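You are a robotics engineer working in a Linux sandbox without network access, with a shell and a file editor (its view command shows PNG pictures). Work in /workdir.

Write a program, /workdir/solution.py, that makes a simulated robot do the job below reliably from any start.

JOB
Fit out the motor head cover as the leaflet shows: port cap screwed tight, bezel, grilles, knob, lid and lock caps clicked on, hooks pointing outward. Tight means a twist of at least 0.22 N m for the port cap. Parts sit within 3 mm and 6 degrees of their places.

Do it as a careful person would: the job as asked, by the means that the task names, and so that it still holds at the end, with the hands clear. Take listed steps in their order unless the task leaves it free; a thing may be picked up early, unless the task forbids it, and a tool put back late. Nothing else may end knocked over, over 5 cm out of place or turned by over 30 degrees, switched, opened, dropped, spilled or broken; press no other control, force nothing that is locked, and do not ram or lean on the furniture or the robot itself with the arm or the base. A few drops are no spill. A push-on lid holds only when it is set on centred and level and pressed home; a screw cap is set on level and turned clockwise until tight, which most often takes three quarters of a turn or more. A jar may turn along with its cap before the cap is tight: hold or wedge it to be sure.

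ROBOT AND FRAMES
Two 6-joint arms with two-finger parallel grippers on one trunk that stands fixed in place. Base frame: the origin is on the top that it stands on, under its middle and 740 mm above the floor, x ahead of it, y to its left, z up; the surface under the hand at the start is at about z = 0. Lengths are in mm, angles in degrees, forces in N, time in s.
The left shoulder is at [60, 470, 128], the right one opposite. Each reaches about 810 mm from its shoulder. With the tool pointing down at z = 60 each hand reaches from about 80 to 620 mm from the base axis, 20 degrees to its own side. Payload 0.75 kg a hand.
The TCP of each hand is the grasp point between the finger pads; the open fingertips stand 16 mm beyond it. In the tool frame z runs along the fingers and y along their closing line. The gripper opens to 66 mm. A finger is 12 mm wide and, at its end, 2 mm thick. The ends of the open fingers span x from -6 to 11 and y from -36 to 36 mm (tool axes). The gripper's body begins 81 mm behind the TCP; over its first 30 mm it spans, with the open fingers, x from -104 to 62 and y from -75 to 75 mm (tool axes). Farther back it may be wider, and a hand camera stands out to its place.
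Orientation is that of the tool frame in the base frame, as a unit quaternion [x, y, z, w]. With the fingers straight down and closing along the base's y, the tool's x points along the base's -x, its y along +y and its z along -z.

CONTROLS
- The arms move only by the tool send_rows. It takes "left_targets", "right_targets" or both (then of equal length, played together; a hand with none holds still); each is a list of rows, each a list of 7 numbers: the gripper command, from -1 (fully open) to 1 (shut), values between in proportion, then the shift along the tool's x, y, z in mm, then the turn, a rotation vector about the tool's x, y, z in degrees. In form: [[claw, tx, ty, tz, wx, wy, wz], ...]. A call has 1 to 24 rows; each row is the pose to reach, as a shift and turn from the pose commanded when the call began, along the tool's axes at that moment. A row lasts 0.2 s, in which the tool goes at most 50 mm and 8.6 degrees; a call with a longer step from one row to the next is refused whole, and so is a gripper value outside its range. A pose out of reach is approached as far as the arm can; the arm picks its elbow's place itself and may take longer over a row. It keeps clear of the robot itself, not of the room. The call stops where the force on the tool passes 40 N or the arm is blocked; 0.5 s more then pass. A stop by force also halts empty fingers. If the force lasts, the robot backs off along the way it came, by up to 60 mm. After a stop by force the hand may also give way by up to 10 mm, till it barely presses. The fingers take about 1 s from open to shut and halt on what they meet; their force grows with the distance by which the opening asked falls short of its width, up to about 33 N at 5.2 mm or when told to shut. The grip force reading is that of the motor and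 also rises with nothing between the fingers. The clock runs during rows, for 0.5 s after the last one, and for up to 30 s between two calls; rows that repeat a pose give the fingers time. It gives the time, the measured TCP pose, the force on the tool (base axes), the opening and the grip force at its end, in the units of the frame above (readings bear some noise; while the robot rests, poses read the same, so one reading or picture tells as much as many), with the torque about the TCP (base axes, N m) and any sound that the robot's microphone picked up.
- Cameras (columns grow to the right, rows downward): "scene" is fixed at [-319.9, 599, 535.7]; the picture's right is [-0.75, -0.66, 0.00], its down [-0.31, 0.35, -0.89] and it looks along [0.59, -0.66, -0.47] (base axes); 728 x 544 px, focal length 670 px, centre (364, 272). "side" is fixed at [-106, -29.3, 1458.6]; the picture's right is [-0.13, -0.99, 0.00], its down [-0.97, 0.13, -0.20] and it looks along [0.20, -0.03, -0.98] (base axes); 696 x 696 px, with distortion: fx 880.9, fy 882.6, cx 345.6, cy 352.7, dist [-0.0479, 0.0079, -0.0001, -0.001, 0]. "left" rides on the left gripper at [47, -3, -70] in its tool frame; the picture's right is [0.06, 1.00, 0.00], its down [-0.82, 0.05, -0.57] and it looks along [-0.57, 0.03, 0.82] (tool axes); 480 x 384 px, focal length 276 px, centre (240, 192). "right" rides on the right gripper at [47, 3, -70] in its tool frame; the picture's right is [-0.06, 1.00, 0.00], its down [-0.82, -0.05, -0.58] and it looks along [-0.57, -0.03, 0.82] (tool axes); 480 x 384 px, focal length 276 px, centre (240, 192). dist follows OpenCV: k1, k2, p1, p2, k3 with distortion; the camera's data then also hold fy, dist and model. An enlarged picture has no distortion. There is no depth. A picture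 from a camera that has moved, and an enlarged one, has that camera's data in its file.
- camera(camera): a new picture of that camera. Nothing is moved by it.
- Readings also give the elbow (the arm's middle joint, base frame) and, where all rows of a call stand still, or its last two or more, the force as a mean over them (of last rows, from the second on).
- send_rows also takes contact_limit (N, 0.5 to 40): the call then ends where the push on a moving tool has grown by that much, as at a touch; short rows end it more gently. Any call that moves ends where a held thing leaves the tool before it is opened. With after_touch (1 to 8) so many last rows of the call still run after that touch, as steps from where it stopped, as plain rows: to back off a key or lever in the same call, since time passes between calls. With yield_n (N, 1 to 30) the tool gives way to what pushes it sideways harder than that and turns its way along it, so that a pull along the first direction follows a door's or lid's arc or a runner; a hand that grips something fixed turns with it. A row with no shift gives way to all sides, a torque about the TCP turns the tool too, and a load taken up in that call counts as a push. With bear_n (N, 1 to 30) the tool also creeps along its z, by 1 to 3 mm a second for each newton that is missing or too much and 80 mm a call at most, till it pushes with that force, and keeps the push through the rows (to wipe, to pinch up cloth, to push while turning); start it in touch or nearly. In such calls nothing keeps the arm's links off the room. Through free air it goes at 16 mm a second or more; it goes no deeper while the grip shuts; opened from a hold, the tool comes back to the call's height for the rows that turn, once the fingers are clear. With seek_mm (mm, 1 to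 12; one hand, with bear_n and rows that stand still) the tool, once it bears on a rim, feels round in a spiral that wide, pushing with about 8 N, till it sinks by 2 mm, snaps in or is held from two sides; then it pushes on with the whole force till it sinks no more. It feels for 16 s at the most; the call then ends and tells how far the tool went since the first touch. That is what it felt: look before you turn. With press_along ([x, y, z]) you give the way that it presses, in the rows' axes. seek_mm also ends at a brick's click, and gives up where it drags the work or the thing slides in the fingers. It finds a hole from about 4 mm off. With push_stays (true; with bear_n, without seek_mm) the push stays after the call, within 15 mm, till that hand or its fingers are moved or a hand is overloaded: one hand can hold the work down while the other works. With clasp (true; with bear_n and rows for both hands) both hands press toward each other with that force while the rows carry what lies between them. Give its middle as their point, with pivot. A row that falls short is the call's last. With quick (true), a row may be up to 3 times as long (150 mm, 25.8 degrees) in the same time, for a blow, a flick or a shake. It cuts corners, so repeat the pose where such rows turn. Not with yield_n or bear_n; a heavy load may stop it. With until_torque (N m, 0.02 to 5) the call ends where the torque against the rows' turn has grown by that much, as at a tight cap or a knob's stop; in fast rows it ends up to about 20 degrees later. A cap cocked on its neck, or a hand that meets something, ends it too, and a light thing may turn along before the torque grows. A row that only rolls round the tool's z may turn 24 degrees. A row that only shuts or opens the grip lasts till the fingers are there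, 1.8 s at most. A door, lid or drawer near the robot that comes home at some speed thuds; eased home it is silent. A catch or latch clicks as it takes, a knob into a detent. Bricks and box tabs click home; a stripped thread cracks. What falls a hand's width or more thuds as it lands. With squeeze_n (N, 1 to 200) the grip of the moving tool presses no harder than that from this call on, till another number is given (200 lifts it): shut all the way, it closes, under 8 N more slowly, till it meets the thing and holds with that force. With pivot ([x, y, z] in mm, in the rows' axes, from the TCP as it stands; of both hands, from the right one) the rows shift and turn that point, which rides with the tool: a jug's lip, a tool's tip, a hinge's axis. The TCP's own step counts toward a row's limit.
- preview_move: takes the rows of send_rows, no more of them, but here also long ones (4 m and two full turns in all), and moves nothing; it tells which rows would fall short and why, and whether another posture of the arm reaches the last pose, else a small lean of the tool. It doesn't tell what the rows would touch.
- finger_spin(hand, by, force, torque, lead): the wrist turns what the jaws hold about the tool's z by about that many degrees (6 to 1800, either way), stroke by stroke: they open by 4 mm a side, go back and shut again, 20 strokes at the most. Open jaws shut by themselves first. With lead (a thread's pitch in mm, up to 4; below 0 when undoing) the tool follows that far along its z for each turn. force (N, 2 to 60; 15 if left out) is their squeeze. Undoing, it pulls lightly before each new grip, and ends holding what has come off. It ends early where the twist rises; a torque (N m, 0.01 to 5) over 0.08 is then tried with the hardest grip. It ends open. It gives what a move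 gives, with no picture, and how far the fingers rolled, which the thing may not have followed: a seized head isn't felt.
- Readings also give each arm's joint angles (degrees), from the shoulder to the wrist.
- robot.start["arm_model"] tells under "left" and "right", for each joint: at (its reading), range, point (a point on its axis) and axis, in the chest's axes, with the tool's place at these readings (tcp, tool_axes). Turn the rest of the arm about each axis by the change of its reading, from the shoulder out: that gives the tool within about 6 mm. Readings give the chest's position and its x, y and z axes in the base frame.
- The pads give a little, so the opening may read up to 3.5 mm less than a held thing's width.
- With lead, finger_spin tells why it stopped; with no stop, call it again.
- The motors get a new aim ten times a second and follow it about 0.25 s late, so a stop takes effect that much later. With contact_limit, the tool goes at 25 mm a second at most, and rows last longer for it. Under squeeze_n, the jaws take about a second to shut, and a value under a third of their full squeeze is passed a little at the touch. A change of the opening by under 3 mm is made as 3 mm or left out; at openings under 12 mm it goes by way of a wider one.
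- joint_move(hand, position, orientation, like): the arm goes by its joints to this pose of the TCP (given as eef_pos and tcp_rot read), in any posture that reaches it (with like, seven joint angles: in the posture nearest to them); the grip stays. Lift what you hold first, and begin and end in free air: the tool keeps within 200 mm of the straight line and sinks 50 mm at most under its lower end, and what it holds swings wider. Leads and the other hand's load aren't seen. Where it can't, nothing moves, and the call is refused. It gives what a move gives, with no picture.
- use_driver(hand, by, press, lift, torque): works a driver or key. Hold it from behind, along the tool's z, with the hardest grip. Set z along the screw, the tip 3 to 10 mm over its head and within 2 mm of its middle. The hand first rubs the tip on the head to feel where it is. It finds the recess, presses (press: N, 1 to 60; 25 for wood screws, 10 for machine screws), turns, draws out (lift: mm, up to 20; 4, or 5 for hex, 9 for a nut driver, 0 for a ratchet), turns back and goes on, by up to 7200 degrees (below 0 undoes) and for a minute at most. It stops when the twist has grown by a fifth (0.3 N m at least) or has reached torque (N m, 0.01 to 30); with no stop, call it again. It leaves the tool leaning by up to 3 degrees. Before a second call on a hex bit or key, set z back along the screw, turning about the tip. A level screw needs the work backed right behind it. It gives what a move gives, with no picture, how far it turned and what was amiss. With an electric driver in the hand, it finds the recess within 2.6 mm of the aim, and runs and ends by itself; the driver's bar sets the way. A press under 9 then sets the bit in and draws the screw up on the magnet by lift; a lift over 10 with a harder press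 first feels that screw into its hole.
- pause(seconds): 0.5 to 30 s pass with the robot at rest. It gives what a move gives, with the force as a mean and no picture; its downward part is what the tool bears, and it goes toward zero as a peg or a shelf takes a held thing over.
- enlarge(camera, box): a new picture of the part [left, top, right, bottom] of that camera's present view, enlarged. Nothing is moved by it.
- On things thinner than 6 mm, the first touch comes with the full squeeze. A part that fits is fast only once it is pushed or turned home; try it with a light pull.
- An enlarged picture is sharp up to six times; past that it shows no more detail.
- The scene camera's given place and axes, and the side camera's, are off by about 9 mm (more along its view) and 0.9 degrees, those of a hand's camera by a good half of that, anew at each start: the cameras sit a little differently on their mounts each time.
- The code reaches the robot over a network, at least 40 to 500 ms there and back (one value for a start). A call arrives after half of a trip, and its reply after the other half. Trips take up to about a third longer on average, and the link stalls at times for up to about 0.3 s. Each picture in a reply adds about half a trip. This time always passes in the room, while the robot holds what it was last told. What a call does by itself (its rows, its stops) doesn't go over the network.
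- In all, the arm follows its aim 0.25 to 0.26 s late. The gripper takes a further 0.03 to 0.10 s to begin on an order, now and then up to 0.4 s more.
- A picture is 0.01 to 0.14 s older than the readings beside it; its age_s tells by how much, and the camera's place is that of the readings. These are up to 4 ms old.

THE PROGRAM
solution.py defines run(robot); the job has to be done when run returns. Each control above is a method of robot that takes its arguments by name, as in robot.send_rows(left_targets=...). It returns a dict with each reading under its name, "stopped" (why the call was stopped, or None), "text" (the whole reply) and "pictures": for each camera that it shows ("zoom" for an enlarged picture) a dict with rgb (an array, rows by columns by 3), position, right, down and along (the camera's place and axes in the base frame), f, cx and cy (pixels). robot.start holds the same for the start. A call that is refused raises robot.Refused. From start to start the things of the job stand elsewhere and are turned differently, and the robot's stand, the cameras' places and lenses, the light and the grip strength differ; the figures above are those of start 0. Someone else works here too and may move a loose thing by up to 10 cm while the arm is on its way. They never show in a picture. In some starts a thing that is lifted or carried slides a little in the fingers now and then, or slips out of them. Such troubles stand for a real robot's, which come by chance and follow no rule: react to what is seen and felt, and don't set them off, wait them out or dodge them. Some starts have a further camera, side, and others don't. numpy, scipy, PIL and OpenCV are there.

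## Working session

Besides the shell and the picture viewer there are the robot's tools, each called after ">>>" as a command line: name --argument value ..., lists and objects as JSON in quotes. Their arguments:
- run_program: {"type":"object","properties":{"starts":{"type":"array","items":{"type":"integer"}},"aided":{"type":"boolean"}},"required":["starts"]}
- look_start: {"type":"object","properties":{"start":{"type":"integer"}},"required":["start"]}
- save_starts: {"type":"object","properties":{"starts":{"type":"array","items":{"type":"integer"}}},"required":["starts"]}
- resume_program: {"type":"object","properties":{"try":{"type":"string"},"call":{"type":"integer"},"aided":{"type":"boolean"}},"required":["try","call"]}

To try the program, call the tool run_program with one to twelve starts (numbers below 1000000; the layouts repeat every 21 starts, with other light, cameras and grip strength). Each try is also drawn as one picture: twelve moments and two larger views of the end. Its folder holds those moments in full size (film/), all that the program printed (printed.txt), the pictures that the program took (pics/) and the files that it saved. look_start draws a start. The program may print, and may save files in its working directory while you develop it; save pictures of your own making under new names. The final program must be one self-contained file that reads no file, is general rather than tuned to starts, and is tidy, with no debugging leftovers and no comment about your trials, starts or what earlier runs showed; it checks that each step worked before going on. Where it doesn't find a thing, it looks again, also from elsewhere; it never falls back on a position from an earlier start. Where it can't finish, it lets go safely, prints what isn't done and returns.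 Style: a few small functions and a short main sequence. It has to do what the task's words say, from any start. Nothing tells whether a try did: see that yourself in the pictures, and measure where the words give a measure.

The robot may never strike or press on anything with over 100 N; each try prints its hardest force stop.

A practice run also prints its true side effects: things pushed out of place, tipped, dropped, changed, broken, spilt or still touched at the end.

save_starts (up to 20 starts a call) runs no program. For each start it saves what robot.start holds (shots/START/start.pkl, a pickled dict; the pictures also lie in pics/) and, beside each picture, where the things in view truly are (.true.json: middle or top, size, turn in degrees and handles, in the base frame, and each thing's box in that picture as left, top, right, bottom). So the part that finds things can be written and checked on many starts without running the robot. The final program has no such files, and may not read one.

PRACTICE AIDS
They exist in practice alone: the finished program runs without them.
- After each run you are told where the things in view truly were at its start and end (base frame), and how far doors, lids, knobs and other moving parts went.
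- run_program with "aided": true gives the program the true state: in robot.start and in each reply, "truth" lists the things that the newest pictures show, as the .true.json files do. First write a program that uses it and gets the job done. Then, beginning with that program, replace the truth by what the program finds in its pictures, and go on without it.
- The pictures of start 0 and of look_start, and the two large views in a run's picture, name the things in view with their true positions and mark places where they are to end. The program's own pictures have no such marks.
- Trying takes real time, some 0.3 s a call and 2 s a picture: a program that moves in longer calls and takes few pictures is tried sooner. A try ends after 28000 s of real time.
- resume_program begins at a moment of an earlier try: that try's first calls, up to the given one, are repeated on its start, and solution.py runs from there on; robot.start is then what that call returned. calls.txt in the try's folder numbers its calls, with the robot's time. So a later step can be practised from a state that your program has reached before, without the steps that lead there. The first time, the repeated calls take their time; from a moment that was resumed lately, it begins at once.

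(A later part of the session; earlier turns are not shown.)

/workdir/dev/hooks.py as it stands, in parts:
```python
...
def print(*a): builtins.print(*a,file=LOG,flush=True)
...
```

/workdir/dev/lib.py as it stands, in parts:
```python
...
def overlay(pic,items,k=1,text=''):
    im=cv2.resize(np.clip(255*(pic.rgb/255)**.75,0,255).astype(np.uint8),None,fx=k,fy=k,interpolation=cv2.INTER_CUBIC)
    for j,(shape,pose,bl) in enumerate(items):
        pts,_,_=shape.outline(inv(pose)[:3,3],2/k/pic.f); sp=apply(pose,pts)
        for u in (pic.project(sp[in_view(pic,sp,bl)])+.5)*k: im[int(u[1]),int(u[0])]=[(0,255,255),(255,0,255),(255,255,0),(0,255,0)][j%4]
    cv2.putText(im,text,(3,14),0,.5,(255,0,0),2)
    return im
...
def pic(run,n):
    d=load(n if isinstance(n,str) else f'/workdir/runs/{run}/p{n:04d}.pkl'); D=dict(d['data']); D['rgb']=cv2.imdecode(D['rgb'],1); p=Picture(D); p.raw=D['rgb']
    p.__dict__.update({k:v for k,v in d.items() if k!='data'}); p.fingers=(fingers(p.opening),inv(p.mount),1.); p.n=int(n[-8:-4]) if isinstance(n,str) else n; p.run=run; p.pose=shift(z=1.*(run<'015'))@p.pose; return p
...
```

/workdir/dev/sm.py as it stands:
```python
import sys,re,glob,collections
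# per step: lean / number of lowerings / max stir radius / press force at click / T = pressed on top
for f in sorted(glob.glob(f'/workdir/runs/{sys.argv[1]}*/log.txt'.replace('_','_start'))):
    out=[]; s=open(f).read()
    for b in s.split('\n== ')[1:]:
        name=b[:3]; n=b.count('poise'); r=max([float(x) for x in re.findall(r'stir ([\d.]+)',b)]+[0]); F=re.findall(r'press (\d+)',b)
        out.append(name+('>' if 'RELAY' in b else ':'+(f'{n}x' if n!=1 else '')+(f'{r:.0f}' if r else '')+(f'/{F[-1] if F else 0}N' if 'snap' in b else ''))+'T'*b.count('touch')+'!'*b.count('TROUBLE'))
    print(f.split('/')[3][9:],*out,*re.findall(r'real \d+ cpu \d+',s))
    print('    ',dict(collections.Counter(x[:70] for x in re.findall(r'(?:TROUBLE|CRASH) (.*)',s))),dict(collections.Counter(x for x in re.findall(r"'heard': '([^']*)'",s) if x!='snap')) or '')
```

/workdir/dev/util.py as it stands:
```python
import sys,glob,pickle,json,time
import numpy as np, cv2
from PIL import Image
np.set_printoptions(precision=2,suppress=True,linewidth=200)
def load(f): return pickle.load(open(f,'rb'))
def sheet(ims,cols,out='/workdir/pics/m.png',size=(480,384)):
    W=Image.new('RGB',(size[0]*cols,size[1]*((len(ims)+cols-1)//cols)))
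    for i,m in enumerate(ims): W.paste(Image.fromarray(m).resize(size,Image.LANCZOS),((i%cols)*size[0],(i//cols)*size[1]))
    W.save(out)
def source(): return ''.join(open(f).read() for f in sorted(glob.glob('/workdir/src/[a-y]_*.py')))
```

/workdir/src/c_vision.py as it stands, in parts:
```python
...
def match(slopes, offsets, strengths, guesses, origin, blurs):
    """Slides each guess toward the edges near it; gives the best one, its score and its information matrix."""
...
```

>>> run_program --starts '[42,43,45,48,49,50,51,52,53,54,57,59]'

```text
start 42: the program ran to its end; ended at 1100 s after 606 calls; force stops 0; side effects: none; picture: runs/023_start42/film.png
truly, at the start (base frame, mm): red rocker switch middle [98.0, 34.0, 14.0], turned -77.0 degrees; green rocker switch middle [203.0, 176.0, 14.0], turned -89.0 degrees; pilot lens middle [257.0, 166.0, 12.0], turned -80.0 degrees; speed controller middle [164.0, 278.0, 16.0], turned -77.0 degrees; tool outlet middle [92.0, 270.0, 15.0], turned -79.0 degrees; port seal middle [204.0, -535.0, 5.0], turned -110.0 degrees; cover handle middle [424.0, 185.0, 30.0], turned -103.0 degrees; exhaust filter middle [150.0, -328.0, 10.0], turned -99.0 degrees; cord hook middle [432.0, -372.0, 21.0], turned 81.0 degrees; exhaust filter middle [49.0, -317.0, 10.0], turned -54.0 degrees; cord hook middle [426.0, -440.0, 21.0], turned -72.0 degrees; switch bezel middle [326.0, 213.0, 11.0], turned -92.0 degrees; speed knob middle [250.0, 208.0, 8.0], turned -115.0 degrees; outlet lid middle [143.0, 205.0, 7.0], turned -102.0 degrees; port cap middle [433.0, -503.0, 11.0], turned -72.0 degrees; exhaust grille middle [267.0, -345.0, 12.0], turned -72.0 degrees
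truly, at the end (base frame, mm): red rocker switch middle [217.0, -37.0, 70.0], turned -90.0 degrees; green rocker switch middle [217.0, -65.0, 70.0], turned -90.0 degrees; pilot lens middle [217.0, -89.0, 68.0], turned -115.0 degrees; speed controller middle [217.0, -118.0, 72.0], turned -90.0 degrees; tool outlet middle [217.0, -156.0, 71.0], turned 90.0 degrees; port seal middle [389.0, -101.0, 60.0], turned 6.0 degrees; cover handle middle [289.0, -100.0, 86.0], turned -90.0 degrees; exhaust filter middle [341.0, -39.0, 66.0], turned -90.0 degrees; cord hook middle [290.0, 26.0, 77.0], turned 90.0 degrees; exhaust filter middle [341.0, -163.0, 66.0], turned -90.0 degrees; cord hook middle [288.0, -227.0, 77.0], turned -90.0 degrees; switch bezel middle [217.0, -100.0, 67.0], turned -90.0 degrees; speed knob middle [217.0, -118.0, 86.0], turned -135.0 degrees; outlet lid middle [217.0, -156.0, 84.0], turned -112.0 degrees; port cap middle [389.0, -101.0, 76.0], turned -6.0 degrees; exhaust grille middle [341.0, -39.0, 68.0], turned -91.0 degrees

start 43: the program ran to its end; ended at 1056 s after 631 calls; force stops 0; side effects: none; picture: runs/023_start43/film.png
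truly, at the start (base frame, mm): red rocker switch middle [111.0, 64.0, 14.0], turned -124.0 degrees; green rocker switch middle [263.0, 131.0, 14.0], turned -80.0 degrees; pilot lens middle [283.0, 180.0, 12.0], turned -83.0 degrees; speed controller middle [115.0, 155.0, 16.0], turned -58.0 degrees; tool outlet middle [101.0, 309.0, 15.0], turned -86.0 degrees; port seal middle [231.0, -379.0, 5.0], turned -112.0 degrees; cover handle middle [449.0, 216.0, 30.0], turned -86.0 degrees; exhaust filter middle [133.0, -261.0, 10.0], turned -68.0 degrees; cord hook middle [464.0, -273.0, 21.0], turned 76.0 degrees; exhaust filter middle [210.0, -265.0, 10.0], turned -58.0 degrees; cord hook middle [468.0, -343.0, 21.0], turned -93.0 degrees; switch bezel middle [374.0, 252.0, 11.0], turned -94.0 degrees; speed knob middle [216.0, 133.0, 8.0], turned -87.0 degrees; outlet lid middle [214.0, 201.0, 7.0], turned -98.0 degrees; port cap middle [446.0, -450.0, 11.0], turned -111.0 degrees; exhaust grille middle [318.0, -270.0, 12.0], turned -106.0 degrees
truly, at the end (base frame, mm): red rocker switch middle [267.0, 13.0, 70.0], turned -90.0 degrees; green rocker switch middle [267.0, -15.0, 70.0], turned -90.0 degrees; pilot lens middle [267.0, -39.0, 68.0], turned -125.0 degrees; speed controller middle [267.0, -67.0, 72.0], turned -90.0 degrees; tool outlet middle [267.0, -105.0, 71.0], turned 90.0 degrees; port seal middle [439.0, -50.0, 60.0], turned -34.0 degrees; cover handle middle [339.0, -50.0, 86.0], turned 90.0 degrees; exhaust filter middle [391.0, -112.0, 66.0], turned -90.0 degrees; cord hook middle [339.0, 77.0, 77.0], turned 90.0 degrees; exhaust filter middle [391.0, 12.0, 66.0], turned 90.0 degrees; cord hook middle [339.0, -176.0, 77.0], turned -90.0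 degrees; switch bezel middle [267.0, -50.0, 67.0], turned -90.0 degrees; speed knob middle [267.0, -67.0, 86.0], turned -90.0 degrees; outlet lid middle [267.0, -105.0, 84.0], turned -116.0 degrees; port cap middle [439.0, -50.0, 76.0], turned -68.0 degrees; exhaust grille middle [391.0, 12.0, 68.0], turned -90.0 degrees

start 45: the program ran to its end; ended at 1258 s after 680 calls; force stops 0; side effects: none; picture: runs/023_start45/film.png
truly, at the start (base frame, mm): red rocker switch middle [224.0, 254.0, 14.0], turned -68.0 degrees; green rocker switch middle [334.0, 241.0, 14.0], turned -83.0 degrees; pilot lens middle [279.0, 264.0, 12.0], turned -69.0 degrees; speed controller middle [135.0, 265.0, 16.0], turned -119.0 degrees; tool outlet middle [363.0, 484.0, 15.0], turned -127.0 degrees; port seal middle [173.0, -348.0, 5.0], turned -57.0 degrees; cover handle middle [467.0, 392.0, 30.0], turned -104.0 degrees; exhaust filter middle [163.0, -190.0, 10.0], turned -100.0 degrees; cord hook middle [460.0, -215.0, 21.0], turned 104.0 degrees; exhaust filter middle [232.0, -220.0, 10.0], turned -107.0 degrees; cord hook middle [568.0, -247.0, 21.0], turned -98.0 degrees; switch bezel middle [371.0, 360.0, 11.0], turned -92.0 degrees; speed knob middle [247.0, 338.0, 8.0], turned -85.0 degrees; outlet lid middle [190.0, 342.0, 7.0], turned -73.0 degrees; port cap middle [328.0, -359.0, 11.0], turned -93.0 degrees; exhaust grille middle [309.0, -188.0, 12.0], turned -95.0 degrees
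truly, at the end (base frame, mm): red rocker switch middle [268.0, 112.0, 70.0], turned -91.0 degrees; green rocker switch middle [267.0, 84.0, 70.0], turned -91.0 degrees; pilot lens middle [267.0, 60.0, 68.0], turned -108.0 degrees; speed controller middle [268.0, 32.0, 72.0], turned -91.0 degrees; tool outlet middle [267.0, -6.0, 71.0], turned 89.0 degrees; port seal middle [439.0, 47.0, 60.0], turned 31.0 degrees; cover handle middle [339.0, 49.0, 86.0], turned 90.0 degrees; exhaust filter middle [392.0, 110.0, 66.0], turned -90.0 degrees; cord hook middle [340.0, 175.0, 77.0], turned 90.0 degrees; exhaust filter middle [390.0, -14.0, 66.0], turned -90.0 degrees; cord hook middle [338.0, -78.0, 77.0], turned -91.0 degrees; switch bezel middle [267.0, 49.0, 67.0], turned -90.0 degrees; speed knob middle [268.0, 32.0, 86.0], turned -120.0 degrees; outlet lid middle [267.0, -6.0, 84.0], turned -122.0 degrees; port cap middle [439.0, 47.0, 76.0], turned -21.0 degrees; exhaust grille middle [392.0, 110.0, 68.0], turned -90.0 degrees

start 48: the program ran to its end; ended at 939 s after 621 calls; force stops 0; side effects: none; picture: runs/023_start48/film.png
truly, at the start (base frame, mm): red rocker switch middle [100.0, 76.0, 14.0], turned -86.0 degrees; green rocker switch middle [185.0, 223.0, 14.0], turned -116.0 degrees; pilot lens middle [315.0, 205.0, 12.0], turned -86.0 degrees; speed controller middle [214.0, 275.0, 16.0], turned -97.0 degrees; tool outlet middle [123.0, 227.0, 15.0], turned -113.0 degrees; port seal middle [228.0, -468.0, 5.0], turned -85.0 degrees; cover handle middle [488.0, 252.0, 30.0], turned -77.0 degrees; exhaust filter middle [194.0, -255.0, 10.0], turned -89.0 degrees; cord hook middle [475.0, -277.0, 21.0], turned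 83.0 degrees; exhaust filter middle [173.0, -344.0, 10.0], turned -117.0 degrees; cord hook middle [514.0, -377.0, 21.0], turned -64.0 degrees; switch bezel middle [374.0, 263.0, 11.0], turned -83.0 degrees; speed knob middle [282.0, 247.0, 8.0], turned -98.0 degrees; outlet lid middle [185.0, 160.0, 7.0], turned -51.0 degrees; port cap middle [383.0, -438.0, 11.0], turned -63.0 degrees; exhaust grille middle [324.0, -294.0, 12.0], turned -95.0 degrees
truly, at the end (base frame, mm): red rocker switch middle [267.0, 12.0, 70.0], turned -90.0 degrees; green rocker switch middle [267.0, -16.0, 70.0], turned -91.0 degrees; pilot lens middle [266.0, -40.0, 68.0], turned -127.0 degrees; speed controller middle [266.0, -67.0, 72.0], turned -90.0 degrees; tool outlet middle [266.0, -106.0, 71.0], turned -91.0 degrees; port seal middle [439.0, -52.0, 60.0], turned 96.0 degrees; cover handle middle [338.0, -52.0, 86.0], turned -90.0 degrees; exhaust filter middle [391.0, 10.0, 66.0], turned -90.0 degrees; cord hook middle [339.0, 75.0, 77.0], turned 90.0 degrees; exhaust filter middle [390.0, -114.0, 66.0], turned -91.0 degrees; cord hook middle [337.0, -178.0, 77.0], turned -90.0 degrees; switch bezel middle [267.0, -51.0, 67.0], turned -90.0 degrees; speed knob middle [266.0, -67.0, 86.0], turned -120.0 degrees; outlet lid middle [266.0, -106.0, 84.0], turned -51.0 degrees; port cap middle [438.0, -52.0, 76.0], turned -20.0 degrees; exhaust grille middle [391.0, 10.0, 68.0], turned -91.0 degrees

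start 49: the program ran to its end; ended at 952 s after 628 calls; force stops 0; side effects: none; picture: runs/023_start49/film.png
truly, at the start (base frame, mm): red rocker switch middle [122.0, 126.0, 14.0], turned -87.0 degrees; green rocker switch middle [247.0, 276.0, 14.0], turned -89.0 degrees; pilot lens middle [394.0, 126.0, 12.0], turned -94.0 degrees; speed controller middle [163.0, 228.0, 16.0], turned -61.0 degrees; tool outlet middle [118.0, 308.0, 15.0], turned -112.0 degrees; port seal middle [263.0, -464.0, 5.0], turned -60.0 degrees; cover handle middle [479.0, 239.0, 30.0], turned -92.0 degrees; exhaust filter middle [98.0, -173.0, 10.0], turned -68.0 degrees; cord hook middle [447.0, -302.0, 21.0], turned 93.0 degrees; exhaust filter middle [183.0, -342.0, 10.0], turned -100.0 degrees; cord hook middle [389.0, -435.0, 21.0], turned -58.0 degrees; switch bezel middle [398.0, 285.0, 11.0], turned -78.0 degrees; speed knob middle [283.0, 215.0, 8.0], turned -84.0 degrees; outlet lid middle [221.0, 178.0, 7.0], turned -108.0 degrees; port cap middle [497.0, -440.0, 11.0], turned -97.0 degrees; exhaust grille middle [327.0, -268.0, 12.0], turned -76.0 degrees
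truly, at the end (base frame, mm): red rocker switch middle [268.0, 12.0, 70.0], turned -91.0 degrees; green rocker switch middle [268.0, -16.0, 70.0], turned -90.0 degrees; pilot lens middle [268.0, -40.0, 68.0], turned -140.0 degrees; speed controller middle [267.0, -68.0, 72.0], turned -90.0 degrees; tool outlet middle [267.0, -106.0, 71.0], turned 89.0 degrees; port seal middle [439.0, -52.0, 60.0], turned 2.0 degrees; cover handle middle [339.0, -51.0, 86.0], turned 89.0 degrees; exhaust filter middle [392.0, 10.0, 66.0], turned -91.0 degrees; cord hook middle [341.0, 75.0, 77.0], turned 89.0 degrees; exhaust filter middle [391.0, -114.0, 66.0], turned -91.0 degrees; cord hook middle [338.0, -178.0, 77.0], turned -91.0 degrees; switch bezel middle [268.0, -51.0, 67.0], turned -90.0 degrees; speed knob middle [267.0, -68.0, 86.0], turned -105.0 degrees; outlet lid middle [267.0, -106.0, 84.0], turned -125.0 degrees; port cap middle [439.0, -53.0, 76.0], turned -67.0 degrees; exhaust grille middle [392.0, 10.0, 68.0], turned -91.0 degrees

start 50: the program ran to its end; ended at 1100 s after 666 calls; force stops 0; side effects: none; picture: runs/023_start50/film.png
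truly, at the start (base frame, mm): red rocker switch middle [365.0, 166.0, 14.0], turned -74.0 degrees; green rocker switch middle [196.0, 241.0, 14.0], turned -116.0 degrees; pilot lens middle [305.0, 199.0, 12.0], turned -86.0 degrees; speed controller middle [91.0, 174.0, 16.0], turned -99.0 degrees; tool outlet middle [132.0, 242.0, 15.0], turned -84.0 degrees; port seal middle [221.0, -422.0, 5.0], turned -81.0 degrees; cover handle middle [439.0, 260.0, 30.0], turned -86.0 degrees; exhaust filter middle [152.0, -272.0, 10.0], turned -99.0 degrees; cord hook middle [479.0, -249.0, 21.0], turned 78.0 degrees; exhaust filter middle [233.0, -247.0, 10.0], turned -98.0 degrees; cord hook middle [487.0, -408.0, 21.0], turned -121.0 degrees; switch bezel middle [375.0, 278.0, 11.0], turned -94.0 degrees; speed knob middle [250.0, 215.0, 8.0], turned -128.0 degrees; outlet lid middle [215.0, 324.0, 7.0], turned -122.0 degrees; port cap middle [385.0, -480.0, 11.0], turned -64.0 degrees; exhaust grille middle [332.0, -294.0, 12.0], turned -96.0 degrees
truly, at the end (base frame, mm): red rocker switch middle [267.0, 13.0, 70.0], turned -91.0 degrees; green rocker switch middle [267.0, -15.0, 70.0], turned -90.0 degrees; pilot lens middle [267.0, -39.0, 68.0], turned -136.0 degrees; speed controller middle [267.0, -68.0, 72.0], turned -90.0 degrees; tool outlet middle [266.0, -106.0, 71.0], turned -90.0 degrees; port seal middle [439.0, -51.0, 60.0], turned 102.0 degrees; cover handle middle [339.0, -50.0, 86.0], turned -90.0 degrees; exhaust filter middle [391.0, 11.0, 66.0], turned -90.0 degrees; cord hook middle [339.0, 75.0, 77.0], turned 90.0 degrees; exhaust filter middle [390.0, -114.0, 66.0], turned -90.0 degrees; cord hook middle [338.0, -178.0, 77.0], turned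 -90.0 degrees; switch bezel middle [267.0, -51.0, 67.0], turned -91.0 degrees; speed knob middle [267.0, -68.0, 86.0], turned -150.0 degrees; outlet lid middle [266.0, -106.0, 84.0], turned -138.0 degrees; port cap middle [439.0, -51.0, 76.0], turned -21.0 degrees; exhaust grille middle [391.0, 11.0, 68.0], turned -90.0 degrees

start 51: the program ran to its end; ended at 1053 s after 657 calls; force stops 0; side effects: none; picture: runs/023_start51/film.png
truly, at the start (base frame, mm): red rocker switch middle [155.0, 81.0, 14.0], turned -54.0 degrees; green rocker switch middle [94.0, 80.0, 14.0], turned -128.0 degrees; pilot lens middle [258.0, 121.0, 12.0], turned -121.0 degrees; speed controller middle [118.0, 170.0, 16.0], turned -94.0 degrees; tool outlet middle [283.0, 319.0, 15.0], turned -122.0 degrees; port seal middle [221.0, -517.0, 5.0], turned -59.0 degrees; cover handle middle [585.0, 160.0, 30.0], turned -83.0 degrees; exhaust filter middle [176.0, -314.0, 10.0], turned -87.0 degrees; cord hook middle [459.0, -370.0, 21.0], turned 120.0 degrees; exhaust filter middle [99.0, -313.0, 10.0], turned -108.0 degrees; cord hook middle [405.0, -477.0, 21.0], turned -107.0 degrees; switch bezel middle [451.0, 204.0, 11.0], turned -80.0 degrees; speed knob middle [342.0, 136.0, 8.0], turned -66.0 degrees; outlet lid middle [225.0, 169.0, 7.0], turned -77.0 degrees; port cap middle [494.0, -523.0, 11.0], turned -71.0 degrees; exhaust grille middle [337.0, -355.0, 12.0], turned -92.0 degrees
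truly, at the end (base frame, mm): red rocker switch middle [267.0, -38.0, 70.0], turned -91.0 degrees; green rocker switch middle [266.0, -66.0, 70.0], turned -91.0 degrees; pilot lens middle [266.0, -90.0, 68.0], turned -160.0 degrees; speed controller middle [266.0, -118.0, 72.0], turned -91.0 degrees; tool outlet middle [266.0, -156.0, 71.0], turned -91.0 degrees; port seal middle [438.0, -103.0, 60.0], turned 20.0 degrees; cover handle middle [338.0, -102.0, 86.0], turned -91.0 degrees; exhaust filter middle [391.0, -41.0, 66.0], turned -91.0 degrees; cord hook middle [339.0, 24.0, 77.0], turned 90.0 degrees; exhaust filter middle [389.0, -165.0, 66.0], turned -91.0 degrees; cord hook middle [336.0, -229.0, 77.0], turned -91.0 degrees; switch bezel middle [266.0, -101.0, 67.0], turned -91.0 degrees; speed knob middle [266.0, -118.0, 86.0], turned -91.0 degrees; outlet lid middle [266.0, -156.0, 84.0], turned -100.0 degrees; port cap middle [438.0, -103.0, 76.0], turned -21.0 degrees; exhaust grille middle [391.0, -41.0, 68.0], turned 89.0 degrees

start 52: the program ran to its end; ended at 916 s after 605 calls; force stops 0; side effects: none; picture: runs/023_start52/film.png
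truly, at the start (base frame, mm): red rocker switch middle [172.0, 131.0, 14.0], turned -70.0 degrees; green rocker switch middle [249.0, 180.0, 14.0], turned -101.0 degrees; pilot lens middle [257.0, 126.0, 12.0], turned -79.0 degrees; speed controller middle [237.0, 271.0, 16.0], turned -109.0 degrees; tool outlet middle [128.0, 228.0, 15.0], turned -116.0 degrees; port seal middle [118.0, -331.0, 5.0], turned -90.0 degrees; cover handle middle [484.0, 289.0, 30.0], turned -70.0 degrees; exhaust filter middle [198.0, -246.0, 10.0], turned -87.0 degrees; cord hook middle [456.0, -243.0, 21.0], turned 126.0 degrees; exhaust filter middle [274.0, -340.0, 10.0], turned -106.0 degrees; cord hook middle [527.0, -394.0, 21.0], turned -91.0 degrees; switch bezel middle [385.0, 231.0, 11.0], turned -102.0 degrees; speed knob middle [301.0, 256.0, 8.0], turned -56.0 degrees; outlet lid middle [263.0, 335.0, 7.0], turned -102.0 degrees; port cap middle [410.0, -493.0, 11.0], turned -65.0 degrees; exhaust grille middle [322.0, -254.0, 12.0], turned -77.0 degrees
truly, at the end (base frame, mm): red rocker switch middle [268.0, 12.0, 70.0], turned -90.0 degrees; green rocker switch middle [268.0, -16.0, 70.0], turned -90.0 degrees; pilot lens middle [268.0, -40.0, 68.0], turned -105.0 degrees; speed controller middle [267.0, -67.0, 72.0], turned -90.0 degrees; tool outlet middle [268.0, -106.0, 71.0], turned -90.0 degrees; port seal middle [440.0, -51.0, 61.0], turned 49.0 degrees; cover handle middle [340.0, -50.0, 86.0], turned -90.0 degrees; exhaust filter middle [392.0, 11.0, 66.0], turned -90.0 degrees; cord hook middle [340.0, 76.0, 77.0], turned 90.0 degrees; exhaust filter middle [392.0, -113.0, 66.0], turned -90.0 degrees; cord hook middle [339.0, -177.0, 77.0], turned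 -91.0 degrees; switch bezel middle [268.0, -51.0, 67.0], turned -90.0 degrees; speed knob middle [267.0, -67.0, 86.0], turned -75.0 degrees; outlet lid middle [268.0, -106.0, 84.0], turned -144.0 degrees; port cap middle [440.0, -51.0, 76.0], turned -32.0 degrees; exhaust grille middle [392.0, 11.0, 68.0], turned -90.0 degrees

start 53: the program ran to its end; ended at 1058 s after 610 calls; force stops 0; side effects: none; picture: runs/023_start53/film.png
truly, at the start (base frame, mm): red rocker switch middle [119.0, 95.0, 14.0], turned -89.0 degrees; green rocker switch middle [194.0, 86.0, 14.0], turned -106.0 degrees; pilot lens middle [229.0, 142.0, 12.0], turned -100.0 degrees; speed controller middle [149.0, 251.0, 16.0], turned -74.0 degrees; tool outlet middle [72.0, 227.0, 15.0], turned -129.0 degrees; port seal middle [219.0, -517.0, 5.0], turned -57.0 degrees; cover handle middle [392.0, 168.0, 30.0], turned -85.0 degrees; exhaust filter middle [78.0, -223.0, 10.0], turned -118.0 degrees; cord hook middle [401.0, -299.0, 21.0], turned 98.0 degrees; exhaust filter middle [158.0, -372.0, 10.0], turned -73.0 degrees; cord hook middle [341.0, -442.0, 21.0], turned -56.0 degrees; switch bezel middle [328.0, 219.0, 11.0], turned -88.0 degrees; speed knob middle [338.0, 82.0, 8.0], turned -114.0 degrees; outlet lid middle [241.0, 257.0, 7.0], turned -63.0 degrees; port cap middle [311.0, -509.0, 11.0], turned -125.0 degrees; exhaust grille middle [265.0, -319.0, 12.0], turned -76.0 degrees
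truly, at the end (base frame, mm): red rocker switch middle [218.0, -37.0, 70.0], turned -90.0 degrees; green rocker switch middle [218.0, -65.0, 70.0], turned -90.0 degrees; pilot lens middle [217.0, -89.0, 68.0], turned -131.0 degrees; speed controller middle [218.0, -117.0, 72.0], turned -90.0 degrees; tool outlet middle [217.0, -155.0, 71.0], turned -90.0 degrees; port seal middle [389.0, -101.0, 60.0], turned 49.0 degrees; cover handle middle [290.0, -100.0, 86.0], turned -90.0 degrees; exhaust filter middle [342.0, -39.0, 66.0], turned -90.0 degrees; cord hook middle [289.0, -227.0, 77.0], turned -90.0 degrees; exhaust filter middle [341.0, -162.0, 66.0], turned -90.0 degrees; cord hook middle [290.0, 26.0, 77.0], turned 90.0 degrees; switch bezel middle [217.0, -100.0, 67.0], turned -90.0 degrees; speed knob middle [218.0, -117.0, 86.0], turned -135.0 degrees; outlet lid middle [217.0, -155.0, 84.0], turned -140.0 degrees; port cap middle [389.0, -101.0, 76.0], turned -80.0 degrees; exhaust grille middle [342.0, -39.0, 68.0], turned -90.0 degrees

start 54: the program ran to its end; ended at 1138 s after 647 calls; force stops 0; side effects: none; picture: runs/023_start54/film.png
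truly, at the start (base frame, mm): red rocker switch middle [110.0, 193.0, 14.0], turned -113.0 degrees; green rocker switch middle [159.0, 235.0, 14.0], turned -65.0 degrees; pilot lens middle [234.0, 216.0, 12.0], turned -55.0 degrees; speed controller middle [160.0, 325.0, 16.0], turned -95.0 degrees; tool outlet middle [70.0, 272.0, 15.0], turned -77.0 degrees; port seal middle [273.0, -453.0, 5.0], turned -111.0 degrees; cover handle middle [441.0, 284.0, 30.0], turned -95.0 degrees; exhaust filter middle [59.0, -138.0, 10.0], turned -100.0 degrees; cord hook middle [389.0, -267.0, 21.0], turned 68.0 degrees; exhaust filter middle [57.0, -237.0, 10.0], turned -59.0 degrees; cord hook middle [535.0, -232.0, 21.0], turned -121.0 degrees; switch bezel middle [355.0, 289.0, 11.0], turned -73.0 degrees; speed knob middle [168.0, 183.0, 8.0], turned -68.0 degrees; outlet lid middle [217.0, 390.0, 7.0], turned -113.0 degrees; port cap middle [360.0, -390.0, 11.0], turned -104.0 degrees; exhaust grille middle [274.0, -224.0, 12.0], turned -93.0 degrees
truly, at the end (base frame, mm): red rocker switch middle [219.0, 62.0, 70.0], turned -90.0 degrees; green rocker switch middle [219.0, 34.0, 70.0], turned -90.0 degrees; speed controller middle [218.0, -18.0, 72.0], turned -90.0 degrees; tool outlet middle [218.0, -55.0, 71.0], turned -90.0 degrees; port seal middle [391.0, -1.0, 60.0], turned -37.0 degrees; cover handle middle [291.0, 0.0, 86.0], turned -90.0 degrees; exhaust filter middle [342.0, -63.0, 66.0], turned -90.0 degrees; cord hook middle [291.0, 126.0, 77.0], turned 90.0 degrees; exhaust filter middle [342.0, 61.0, 66.0], turned -90.0 degrees; cord hook middle [290.0, -127.0, 77.0], turned -90.0 degrees; switch bezel middle [219.0, -1.0, 67.0], turned -91.0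 degrees; speed knob middle [218.0, -18.0, 86.0], turned -75.0 degrees; outlet lid middle [218.0, -55.0, 84.0], turned 0.0 degrees; port cap middle [391.0, -1.0, 76.0], turned -66.0 degrees; exhaust grille middle [343.0, 61.0, 68.0], turned -90.0 degrees; handle lock cap middle [291.0, 79.0, 73.0], turned -102.0 degrees

start 57: the program ran to its end; ended at 919 s after 619 calls; force stops 0; side effects: none; picture: runs/023_start57/film.png
truly, at the start (base frame, mm): red rocker switch middle [118.0, 41.0, 14.0], turned -97.0 degrees; green rocker switch middle [227.0, 141.0, 14.0], turned -58.0 degrees; pilot lens middle [293.0, 162.0, 12.0], turned -74.0 degrees; speed controller middle [100.0, 226.0, 16.0], turned -96.0 degrees; tool outlet middle [348.0, 406.0, 15.0], turned -95.0 degrees; port seal middle [121.0, -343.0, 5.0], turned -80.0 degrees; cover handle middle [455.0, 291.0, 30.0], turned -99.0 degrees; exhaust filter middle [198.0, -291.0, 10.0], turned -97.0 degrees; cord hook middle [448.0, -296.0, 21.0], turned 100.0 degrees; exhaust filter middle [212.0, -370.0, 10.0], turned -119.0 degrees; cord hook middle [382.0, -390.0, 21.0], turned -74.0 degrees; switch bezel middle [384.0, 287.0, 11.0], turned -93.0 degrees; speed knob middle [325.0, 240.0, 8.0], turned -99.0 degrees; outlet lid middle [213.0, 225.0, 7.0], turned -125.0 degrees; port cap middle [471.0, -458.0, 11.0], turned -73.0 degrees; exhaust grille middle [315.0, -289.0, 12.0], turned -79.0 degrees
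truly, at the end (base frame, mm): red rocker switch middle [267.0, 12.0, 70.0], turned -91.0 degrees; green rocker switch middle [267.0, -16.0, 70.0], turned -90.0 degrees; pilot lens middle [266.0, -40.0, 68.0], turned -108.0 degrees; speed controller middle [266.0, -68.0, 72.0], turned -91.0 degrees; tool outlet middle [266.0, -106.0, 71.0], turned -91.0 degrees; port seal middle [438.0, -54.0, 60.0], turned 145.0 degrees; cover handle middle [338.0, -52.0, 86.0], turned -91.0 degrees; exhaust filter middle [391.0, 9.0, 66.0], turned -91.0 degrees; cord hook middle [340.0, 74.0, 77.0], turned 89.0 degrees; exhaust filter middle [389.0, -115.0, 66.0], turned -91.0 degrees; cord hook middle [336.0, -179.0, 77.0], turned -91.0 degrees; switch bezel middle [266.0, -51.0, 67.0], turned -90.0 degrees; speed knob middle [266.0, -68.0, 86.0], turned -135.0 degrees; outlet lid middle [266.0, -106.0, 84.0], turned -133.0 degrees; port cap middle [438.0, -54.0, 76.0], turned -52.0 degrees; exhaust grille middle [391.0, 9.0, 68.0], turned -91.0 degrees

start 59: the program ran to its end; ended at 1412 s after 754 calls; force stops 0; side effects: none; picture: runs/023_start59/film.png
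truly, at the start (base frame, mm): red rocker switch middle [131.0, 204.0, 14.0], turned -86.0 degrees; green rocker switch middle [222.0, 275.0, 14.0], turned -82.0 degrees; pilot lens middle [309.0, 263.0, 12.0], turned -125.0 degrees; speed controller middle [130.0, 304.0, 16.0], turned -105.0 degrees; tool outlet middle [298.0, 501.0, 15.0], turned -77.0 degrees; port seal middle [276.0, -407.0, 5.0], turned -105.0 degrees; cover handle middle [473.0, 401.0, 30.0], turned -87.0 degrees; exhaust filter middle [131.0, -102.0, 10.0], turned -89.0 degrees; cord hook middle [487.0, -181.0, 21.0], turned 95.0 degrees; exhaust filter middle [128.0, -207.0, 10.0], turned -67.0 degrees; cord hook middle [563.0, -212.0, 21.0], turned -71.0 degrees; switch bezel middle [386.0, 375.0, 11.0], turned -83.0 degrees; speed knob middle [399.0, 233.0, 8.0], turned -63.0 degrees; outlet lid middle [265.0, 386.0, 7.0], turned -115.0 degrees; port cap middle [518.0, -282.0, 11.0], turned -114.0 degrees; exhaust grille middle [322.0, -198.0, 12.0], turned -111.0 degrees
truly, at the end (base frame, mm): red rocker switch middle [268.0, 113.0, 70.0], turned -90.0 degrees; green rocker switch middle [268.0, 85.0, 70.0], turned -90.0 degrees; pilot lens middle [268.0, 62.0, 68.0], turned -169.0 degrees; speed controller middle [268.0, 34.0, 72.0], turned -90.0 degrees; tool outlet middle [268.0, -4.0, 71.0], turned -90.0 degrees; port seal middle [440.0, 51.0, 60.0], turned 3.0 degrees; cover handle middle [340.0, 51.0, 86.0], turned -90.0 degrees; exhaust filter middle [392.0, 113.0, 66.0], turned -90.0 degrees; cord hook middle [339.0, 178.0, 77.0], turned 90.0 degrees; exhaust filter middle [392.0, -11.0, 66.0], turned -90.0 degrees; cord hook middle [340.0, -75.0, 77.0], turned -90.0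 degrees; switch bezel middle [268.0, 51.0, 67.0], turned -90.0 degrees; speed knob middle [268.0, 34.0, 86.0], turned -75.0 degrees; outlet lid middle [268.0, -4.0, 84.0], turned -164.0 degrees; port cap middle [440.0, 51.0, 76.0], turned -36.0 degrees; exhaust grille middle [392.0, 113.0, 68.0], turned -90.0 degrees
```

```bash
cd /workdir && cp -r src /workdir/src_023; cd dev; python3 sm.py 023 | cut -c1-200; grep -hE "Stopped|Not fitted|All parts|CRASH" ../runs/023_start*/log.txt | sort | uniq -c
```

```text
42 sea:1T por: fil: fil: gri:/17N gri:/12N red: gre:1 len: con:1 out: bez:/12N kno:/17N lid:1/17N han: loc:/12N loc:/17N hoo: hoo: real 1179 cpu 48
     {} 
43 sea:T por: fil:0x! fil: fil: gri:/17N gri:/12N red: gre: len: con: out: bez:/17N kno:/17N lid:/12N han:0x! han: loc> loc:/17N loc:/12N hoo: hoo: real 1152 cpu 71
     {'the filter is not where it was': 1, 'the handle has moved': 1} 
45 sea> sea:1T por> por: fil: fil: gri> gri:/17N gri:/17N red: gre: len: con: out: bez:/12N kno:/12N lid:/12N han: loc> loc:/17N loc:/12N hoo> hoo:1 hoo: real 1308 cpu 98
     {} 
48 sea:1T por: fil: fil: gri:/17N gri:0x! gri:/17N red: gre: len: con: out: bez:/12N kno:/17N lid:/17N han: loc> loc:/17N loc:/12N hoo: hoo: real 1082 cpu 70
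     {'the grille has moved': 1} 
49 sea:T por: fil: fil: gri:/17N gri:0x! gri:/12N red: gre: len: con: out: bez:/12N kno:/17N lid:/12N han:0x! han: loc> loc:/12N loc:/17N hoo: hoo: real 1090 cpu 68
     {'the grille has moved': 1, 'the handle has moved': 1} 
50 sea:1T por:0x! por:1 fil:1 fil: gri:1/17N gri:0x! gri:/17N red: gre: len: con:1 out: bez:/17N kno:/17N lid:/12N han:1 loc>! loc> loc:/12N loc:/12N hoo:1 hoo: real 1227 cpu 88
     {'the port cap is not where it was': 1, 'the grille has moved': 1, 'stopped in row 24 (right hand): the held thing left the tool; the comm': 1} {'thud': 1}
51 sea:0x! sea:1T por: fil: fil: gri:0x! gri:/17N gri:/17N red: gre: len: con: out> out: bez:/17N kno:/17N lid:/17N han> han: loc:/12N loc:/12N hoo: hoo: real 1125 cpu 62
     {'the seal is not where it was': 1, 'the grille has moved': 1} 
52 sea:1T por: fil: fil:0x! fil: gri:/12N gri:/17N red: gre: len: con: out: bez:/17N kno:/17N lid:/12N han: loc> loc:/12N loc:/6N hoo: hoo: real 965 cpu 67
     {'the filter has moved': 1} 
53 sea:1T por: fil: fil>! fil> fil: gri:/17N gri:1/17N red: gre: len: con: out: bez:1/12N kno:1/12N lid:/12N han: loc:/17N loc:/12N hoo: hoo: real 1174 cpu 88
     {'a move fell short': 1} 
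54 sea:T por: fil:0x! fil: fil: gri:/17N gri:0x! gri:/17N red: gre: len: con: out: bez:/17N kno:/17N lid:/12N han: loc> loc:/12N loc:/12N hoo: hoo: real 1220 cpu 74
     {'the filter is not where it was': 1, 'the grille has moved': 1} 
57 sea:T por: fil: fil: gri:/17N gri:/12N red: gre: len: con: out: bez:/12N kno:/12N lid:1/17N han: loc> loc:/17N loc:/12N hoo:1 hoo: real 1050 cpu 68
     {} 
59 sea> sea:1TT por> por: fil: fil: gri> gri:/17N gri:/12N red: gre:1 len: con: out: bez:/17N kno:1/17N lid:/17N han:0x! han: loc> loc:/17N loc:0x! loc:/17N hoo> hoo: hoo: real 1464 cpu 93
     {'stopped in row 6 (left hand): the held thing left the tool; the comman': 1, 'the lock cap is not where it was': 1} 
     12 All parts are fitted.
```

```bash
cd /workdir/dev && export PYTHONPATH=.:$PYTHONPATH && cat > rv.py <<'E'
from lib import *
ims=[]
for d in sorted(glob.glob(f'/workdir/runs/{sys.argv[1]}_start*')):
    R=d.split('/')[-1]; F=sorted(glob.glob(d+'/p[01]*.pkl'))[-4:]
    for f in F[1::2]: ims.append(overlay(pic(R,f),[],1,R[9:]))
sheet(ims,6,size=(320,256))
E
python3 rv.py 023; grep -h review ../runs/023_start*/log.txt | python3 -c "
import sys,re,collections
D=collections.defaultdict(list)
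for l in sys.stdin:
    n,v=re.match(r' *review (.*) \[(.*)\]',l).groups(); D[n].append(max(map(float,v.split()),default=-1))
for n,v in D.items(): print(n,len(v),'unseen',v.count(-1),sorted(x for x in v if x>=0)[:3])
"
```

```text
bezel 12 unseen 0 [0.6, 0.62, 0.64]
seal 12 unseen 0 [0.25, 0.25, 0.26]
red switch 12 unseen 0 [0.37, 0.37, 0.42]
filter 24 unseen 24 []
lock cap 24 unseen 0 [0.51, 0.51, 0.53]
green switch 12 unseen 0 [0.3, 0.3, 0.34]
hook 24 unseen 0 [0.4, 0.42, 0.45]
lens 12 unseen 0 [0.3, 0.33, 0.34]
lid 12 unseen 0 [0.62, 0.62, 0.62]
controller 12 unseen 12 []
grille 24 unseen 0 [0.65, 0.74, 0.74]
knob 12 unseen 0 [0.43, 0.48, 0.5]
port cap 12 unseen 0 [0.49, 0.5, 0.53]
outlet 12 unseen 12 []
handle 12 unseen 0 [0.38, 0.38, 0.39]
```

View /workdir/pics/m.png

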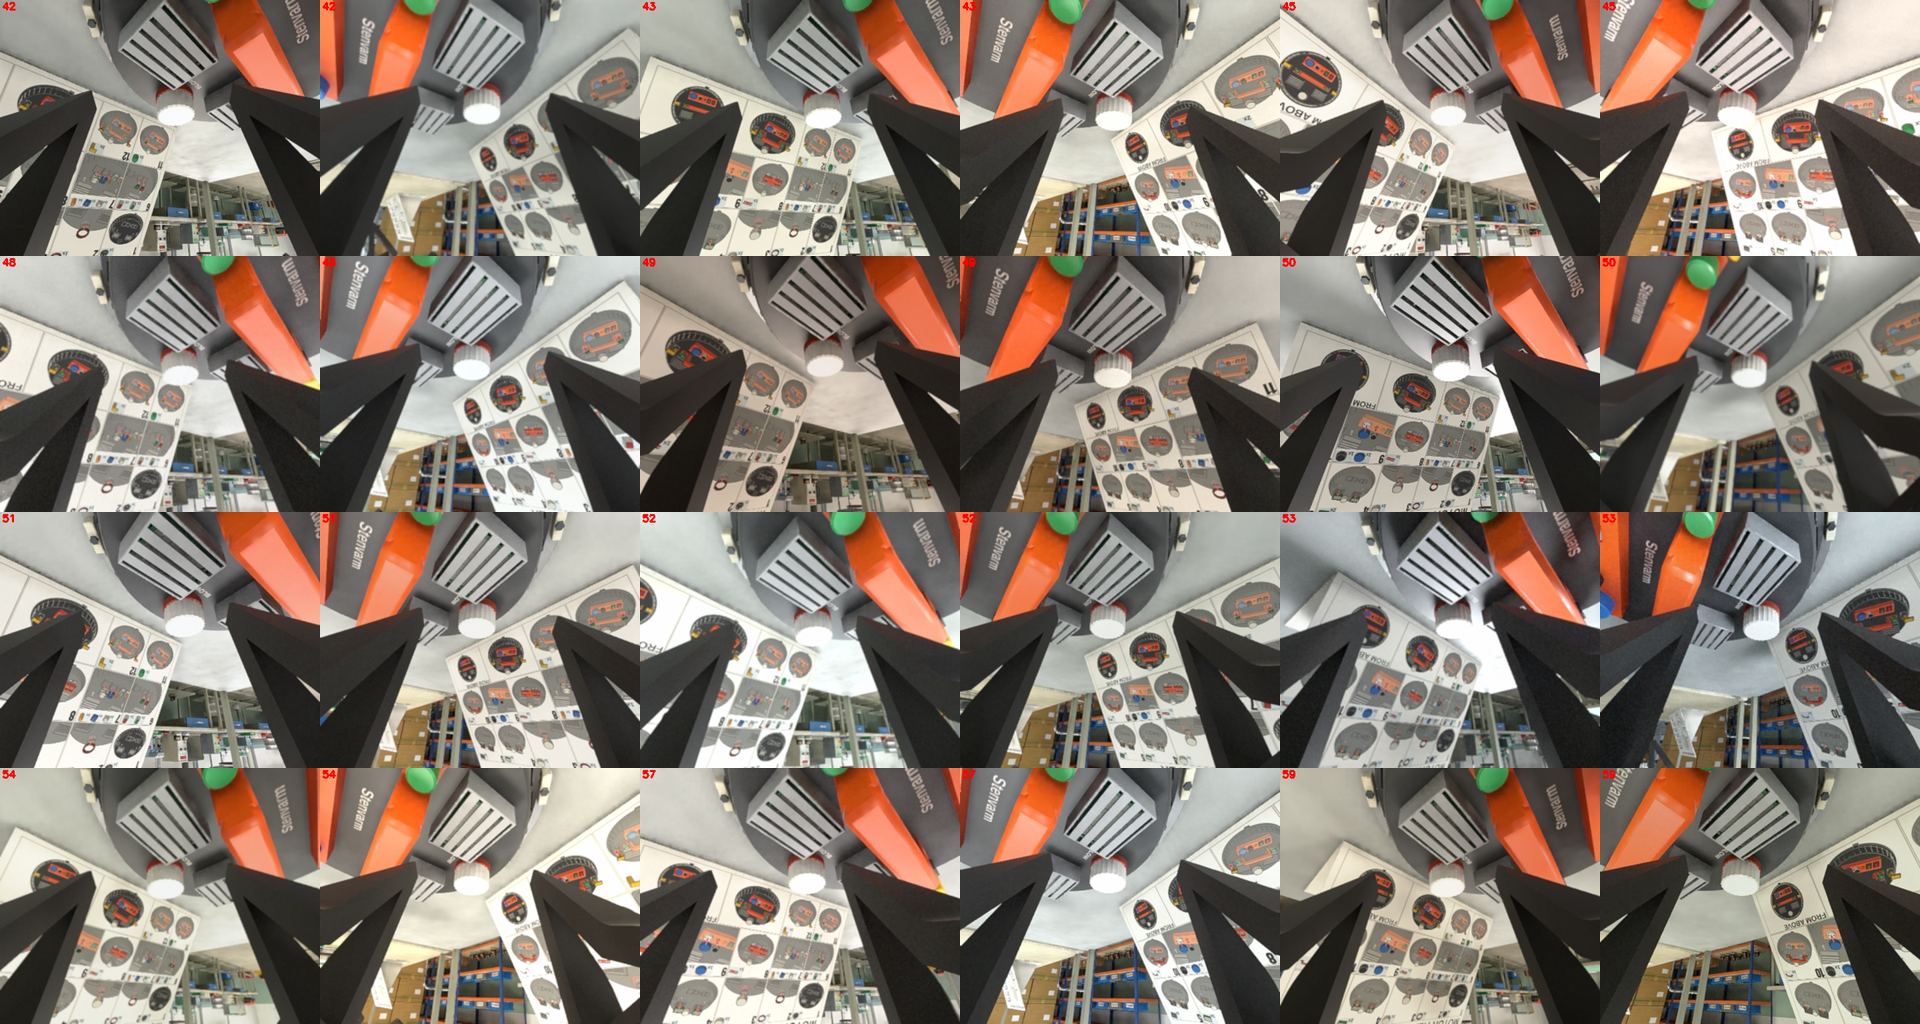

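```bash
cd /workdir && for s in 50 59; do n=$(grep -n "TROUBLE stopped" runs/023_start$s/log.txt | head -1 | cut -d: -f1); sed -n "$((n-8)),$((n+8))p" runs/023_start$s/log.txt | sed 's/  */ /g' | cut -c1-200; echo; done; grep -h -B1 "has moved" runs/023_start*/log.txt | grep -v "^--" | sed 's/  */ /g' | paste - - | cut -c1-150; grep -h -B3 -A3 "fell short" runs/023_start53/log.txt | cut -c1-330
```

```text
== lock cap right lean 0 open 42 cost inf RELAY 10 922
 [521] track 0.62/0.55 [-0.02 0.46 -0.13 0.01 -0.04 0.04] z -0.1
 [523] near 0.72 [-0.44 -0.17 -0.16 -0.24 -0.2 0.87] z -0.3
 down [ 0.07 -1.19 -0.62] [ 0.13 -0.38 0.28]
 opening 18.9 19.923805450327354
 fits 0.69 [0. 0. 0. 0. 0. 0.]
 [527] held [ 0.49 -1.23 0.1 -0.01 -0.01 -1.56]
 [528] send_rows {'stopped': 'stopped in row 24 (right hand): the held thing left the tool; the commanded pose is now the measured one', 'heard': 'thud', 'stopped in row 24 (right hand)': 'the held th
TROUBLE stopped in row 24 (right hand): the held thing left the tool; the commanded pose is now the measured one
== lock cap right lean 0 open 42 cost inf RELAY 11 966
 [531] track 0.62/0.52 [ 0.18 0.64 -0.01 0.14 -0.1 -1.48] z 0.1
 [533] near 0.70 [-0.22 -0.17 -0.11 0.22 -0.04 0.04] z 0.0
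 down [0.78 0.28 0.27] [-0.31 0.2 -0.08]
 opening 18.9 19.923805450327354
 fits 0.60 [0. 0. 0. 0. 0. 0.]
 [537] held [-0.14 -0.81 -0.03 -0.05 0.02 -0.07]
 fits 0.74 0.74 [ 0.06 0.06 -0.15 -0.02 -0.02 -0.2 ]

== handle left lean 0 open 46 cost 9 1035
 [545] track 0.75/0.47 [ 1.04 -1.23 -1.39 0.04 -0.01 -0.23] z -1.4
 [547] near 0.71 [ 0.13 0.31 0.16 0.03 -0.02 -0.01] z -1.2
 down [ 0.35 -0.19 0.25] [ 0.25 -0.26 0.29]
 opening 23.0 24.0
 fits 0.66 [0. 0. 0. 0. 0. 0.]
 [551] held [-0.19 0.34 0.16 -0.14 -0.03 -0.03]
 [552] send_rows {'stopped': 'stopped in row 6 (left hand): the held thing left the tool; the commanded pose is now the measured one', 'stopped in row 6 (left hand)': 'the held thing left the tool; th
TROUBLE stopped in row 6 (left hand): the held thing left the tool; the commanded pose is now the measured one
 found handle 0.50 [122.39 366.98 -0.14]
== handle left lean 0 open 46 cost 17 1075
 [575] track 0.69/0.50 [ 0.73 0.27 -0.89 -0.04 -0.01 -0.18] z -1.0
 [577] near 0.66 [ 0.08 -0.01 0.04 -0.02 -0.02 -0. ] z -1.0
 down [ 0.67 -0.34 0.78] [-0.1 -0.19 -0.17]
 opening 23.0 24.0
 fits 0.60 [0. 0. 0. 0. 0. 0.]
 [581] held [-0.25 -0.63 0.05 -0.02 0.14 0.05]

 [490] track 0.77/0.44 [-10.88 0.8 -0.85 0.18 -0.1 -9.13] z -1.2	TROUBLE the handle has moved
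 [280] track 0.57/0.67 [-11.27 -0.48 -0.93 -0.08 0.07 -0.02] z -1.2	TROUBLE the grille has moved
 [287] track 0.66/0.66 [-10.5 -0.96 -0.7 -0.19 -0.06 0.25] z -0.7	TROUBLE the grille has moved
 [482] track 0.71/0.43 [ -0.82 -11.67 -1.96 0.09 -0.16 -1.26] z -1.4	TROUBLE the handle has moved
 [297] track 0.72/0.74 [-12.01 -0.22 -0.38 0.43 0.12 -0.1 ] z -0.2	TROUBLE the grille has moved
 [274] track 0.72/0.71 [-12.15 -0.1 -0.35 0.03 0.09 0.12] z -0.4	TROUBLE the grille has moved
 [234] track 0.67/0.48 [-9.55 -0.46 -2.22 -0.1 0.05 0.07] z -1.7	TROUBLE the filter has moved
 [313] track 0.57/0.64 [-10.98 -0.38 -1.14 0.08 0.03 -0.02] z -1.0	TROUBLE the grille has moved
   [225] SEAT filter False [-0.31  0.61  0.27  0.15  0.16 -0.11]
== filter right lean 20 open 48 cost 54 RELAY 29 432
  [226] SHORT ["right hand out of reach, approached as far as the arm can: row 14 (row 14: the arm would meet the robot's body; short by 9.0 mm and 1.0 degrees)"]
TROUBLE a move fell short
== filter right lean 20 open 66 cost 57 RELAY 33 464
   [229] track 0.62/0.63 [-0.12  0.04 -1.14 -0.02  0.03 -0.01] z -0.9
   [231] near 0.61 [-0.34 -0.22  0.3   0.01  0.05 -0.12] z -0.6
```

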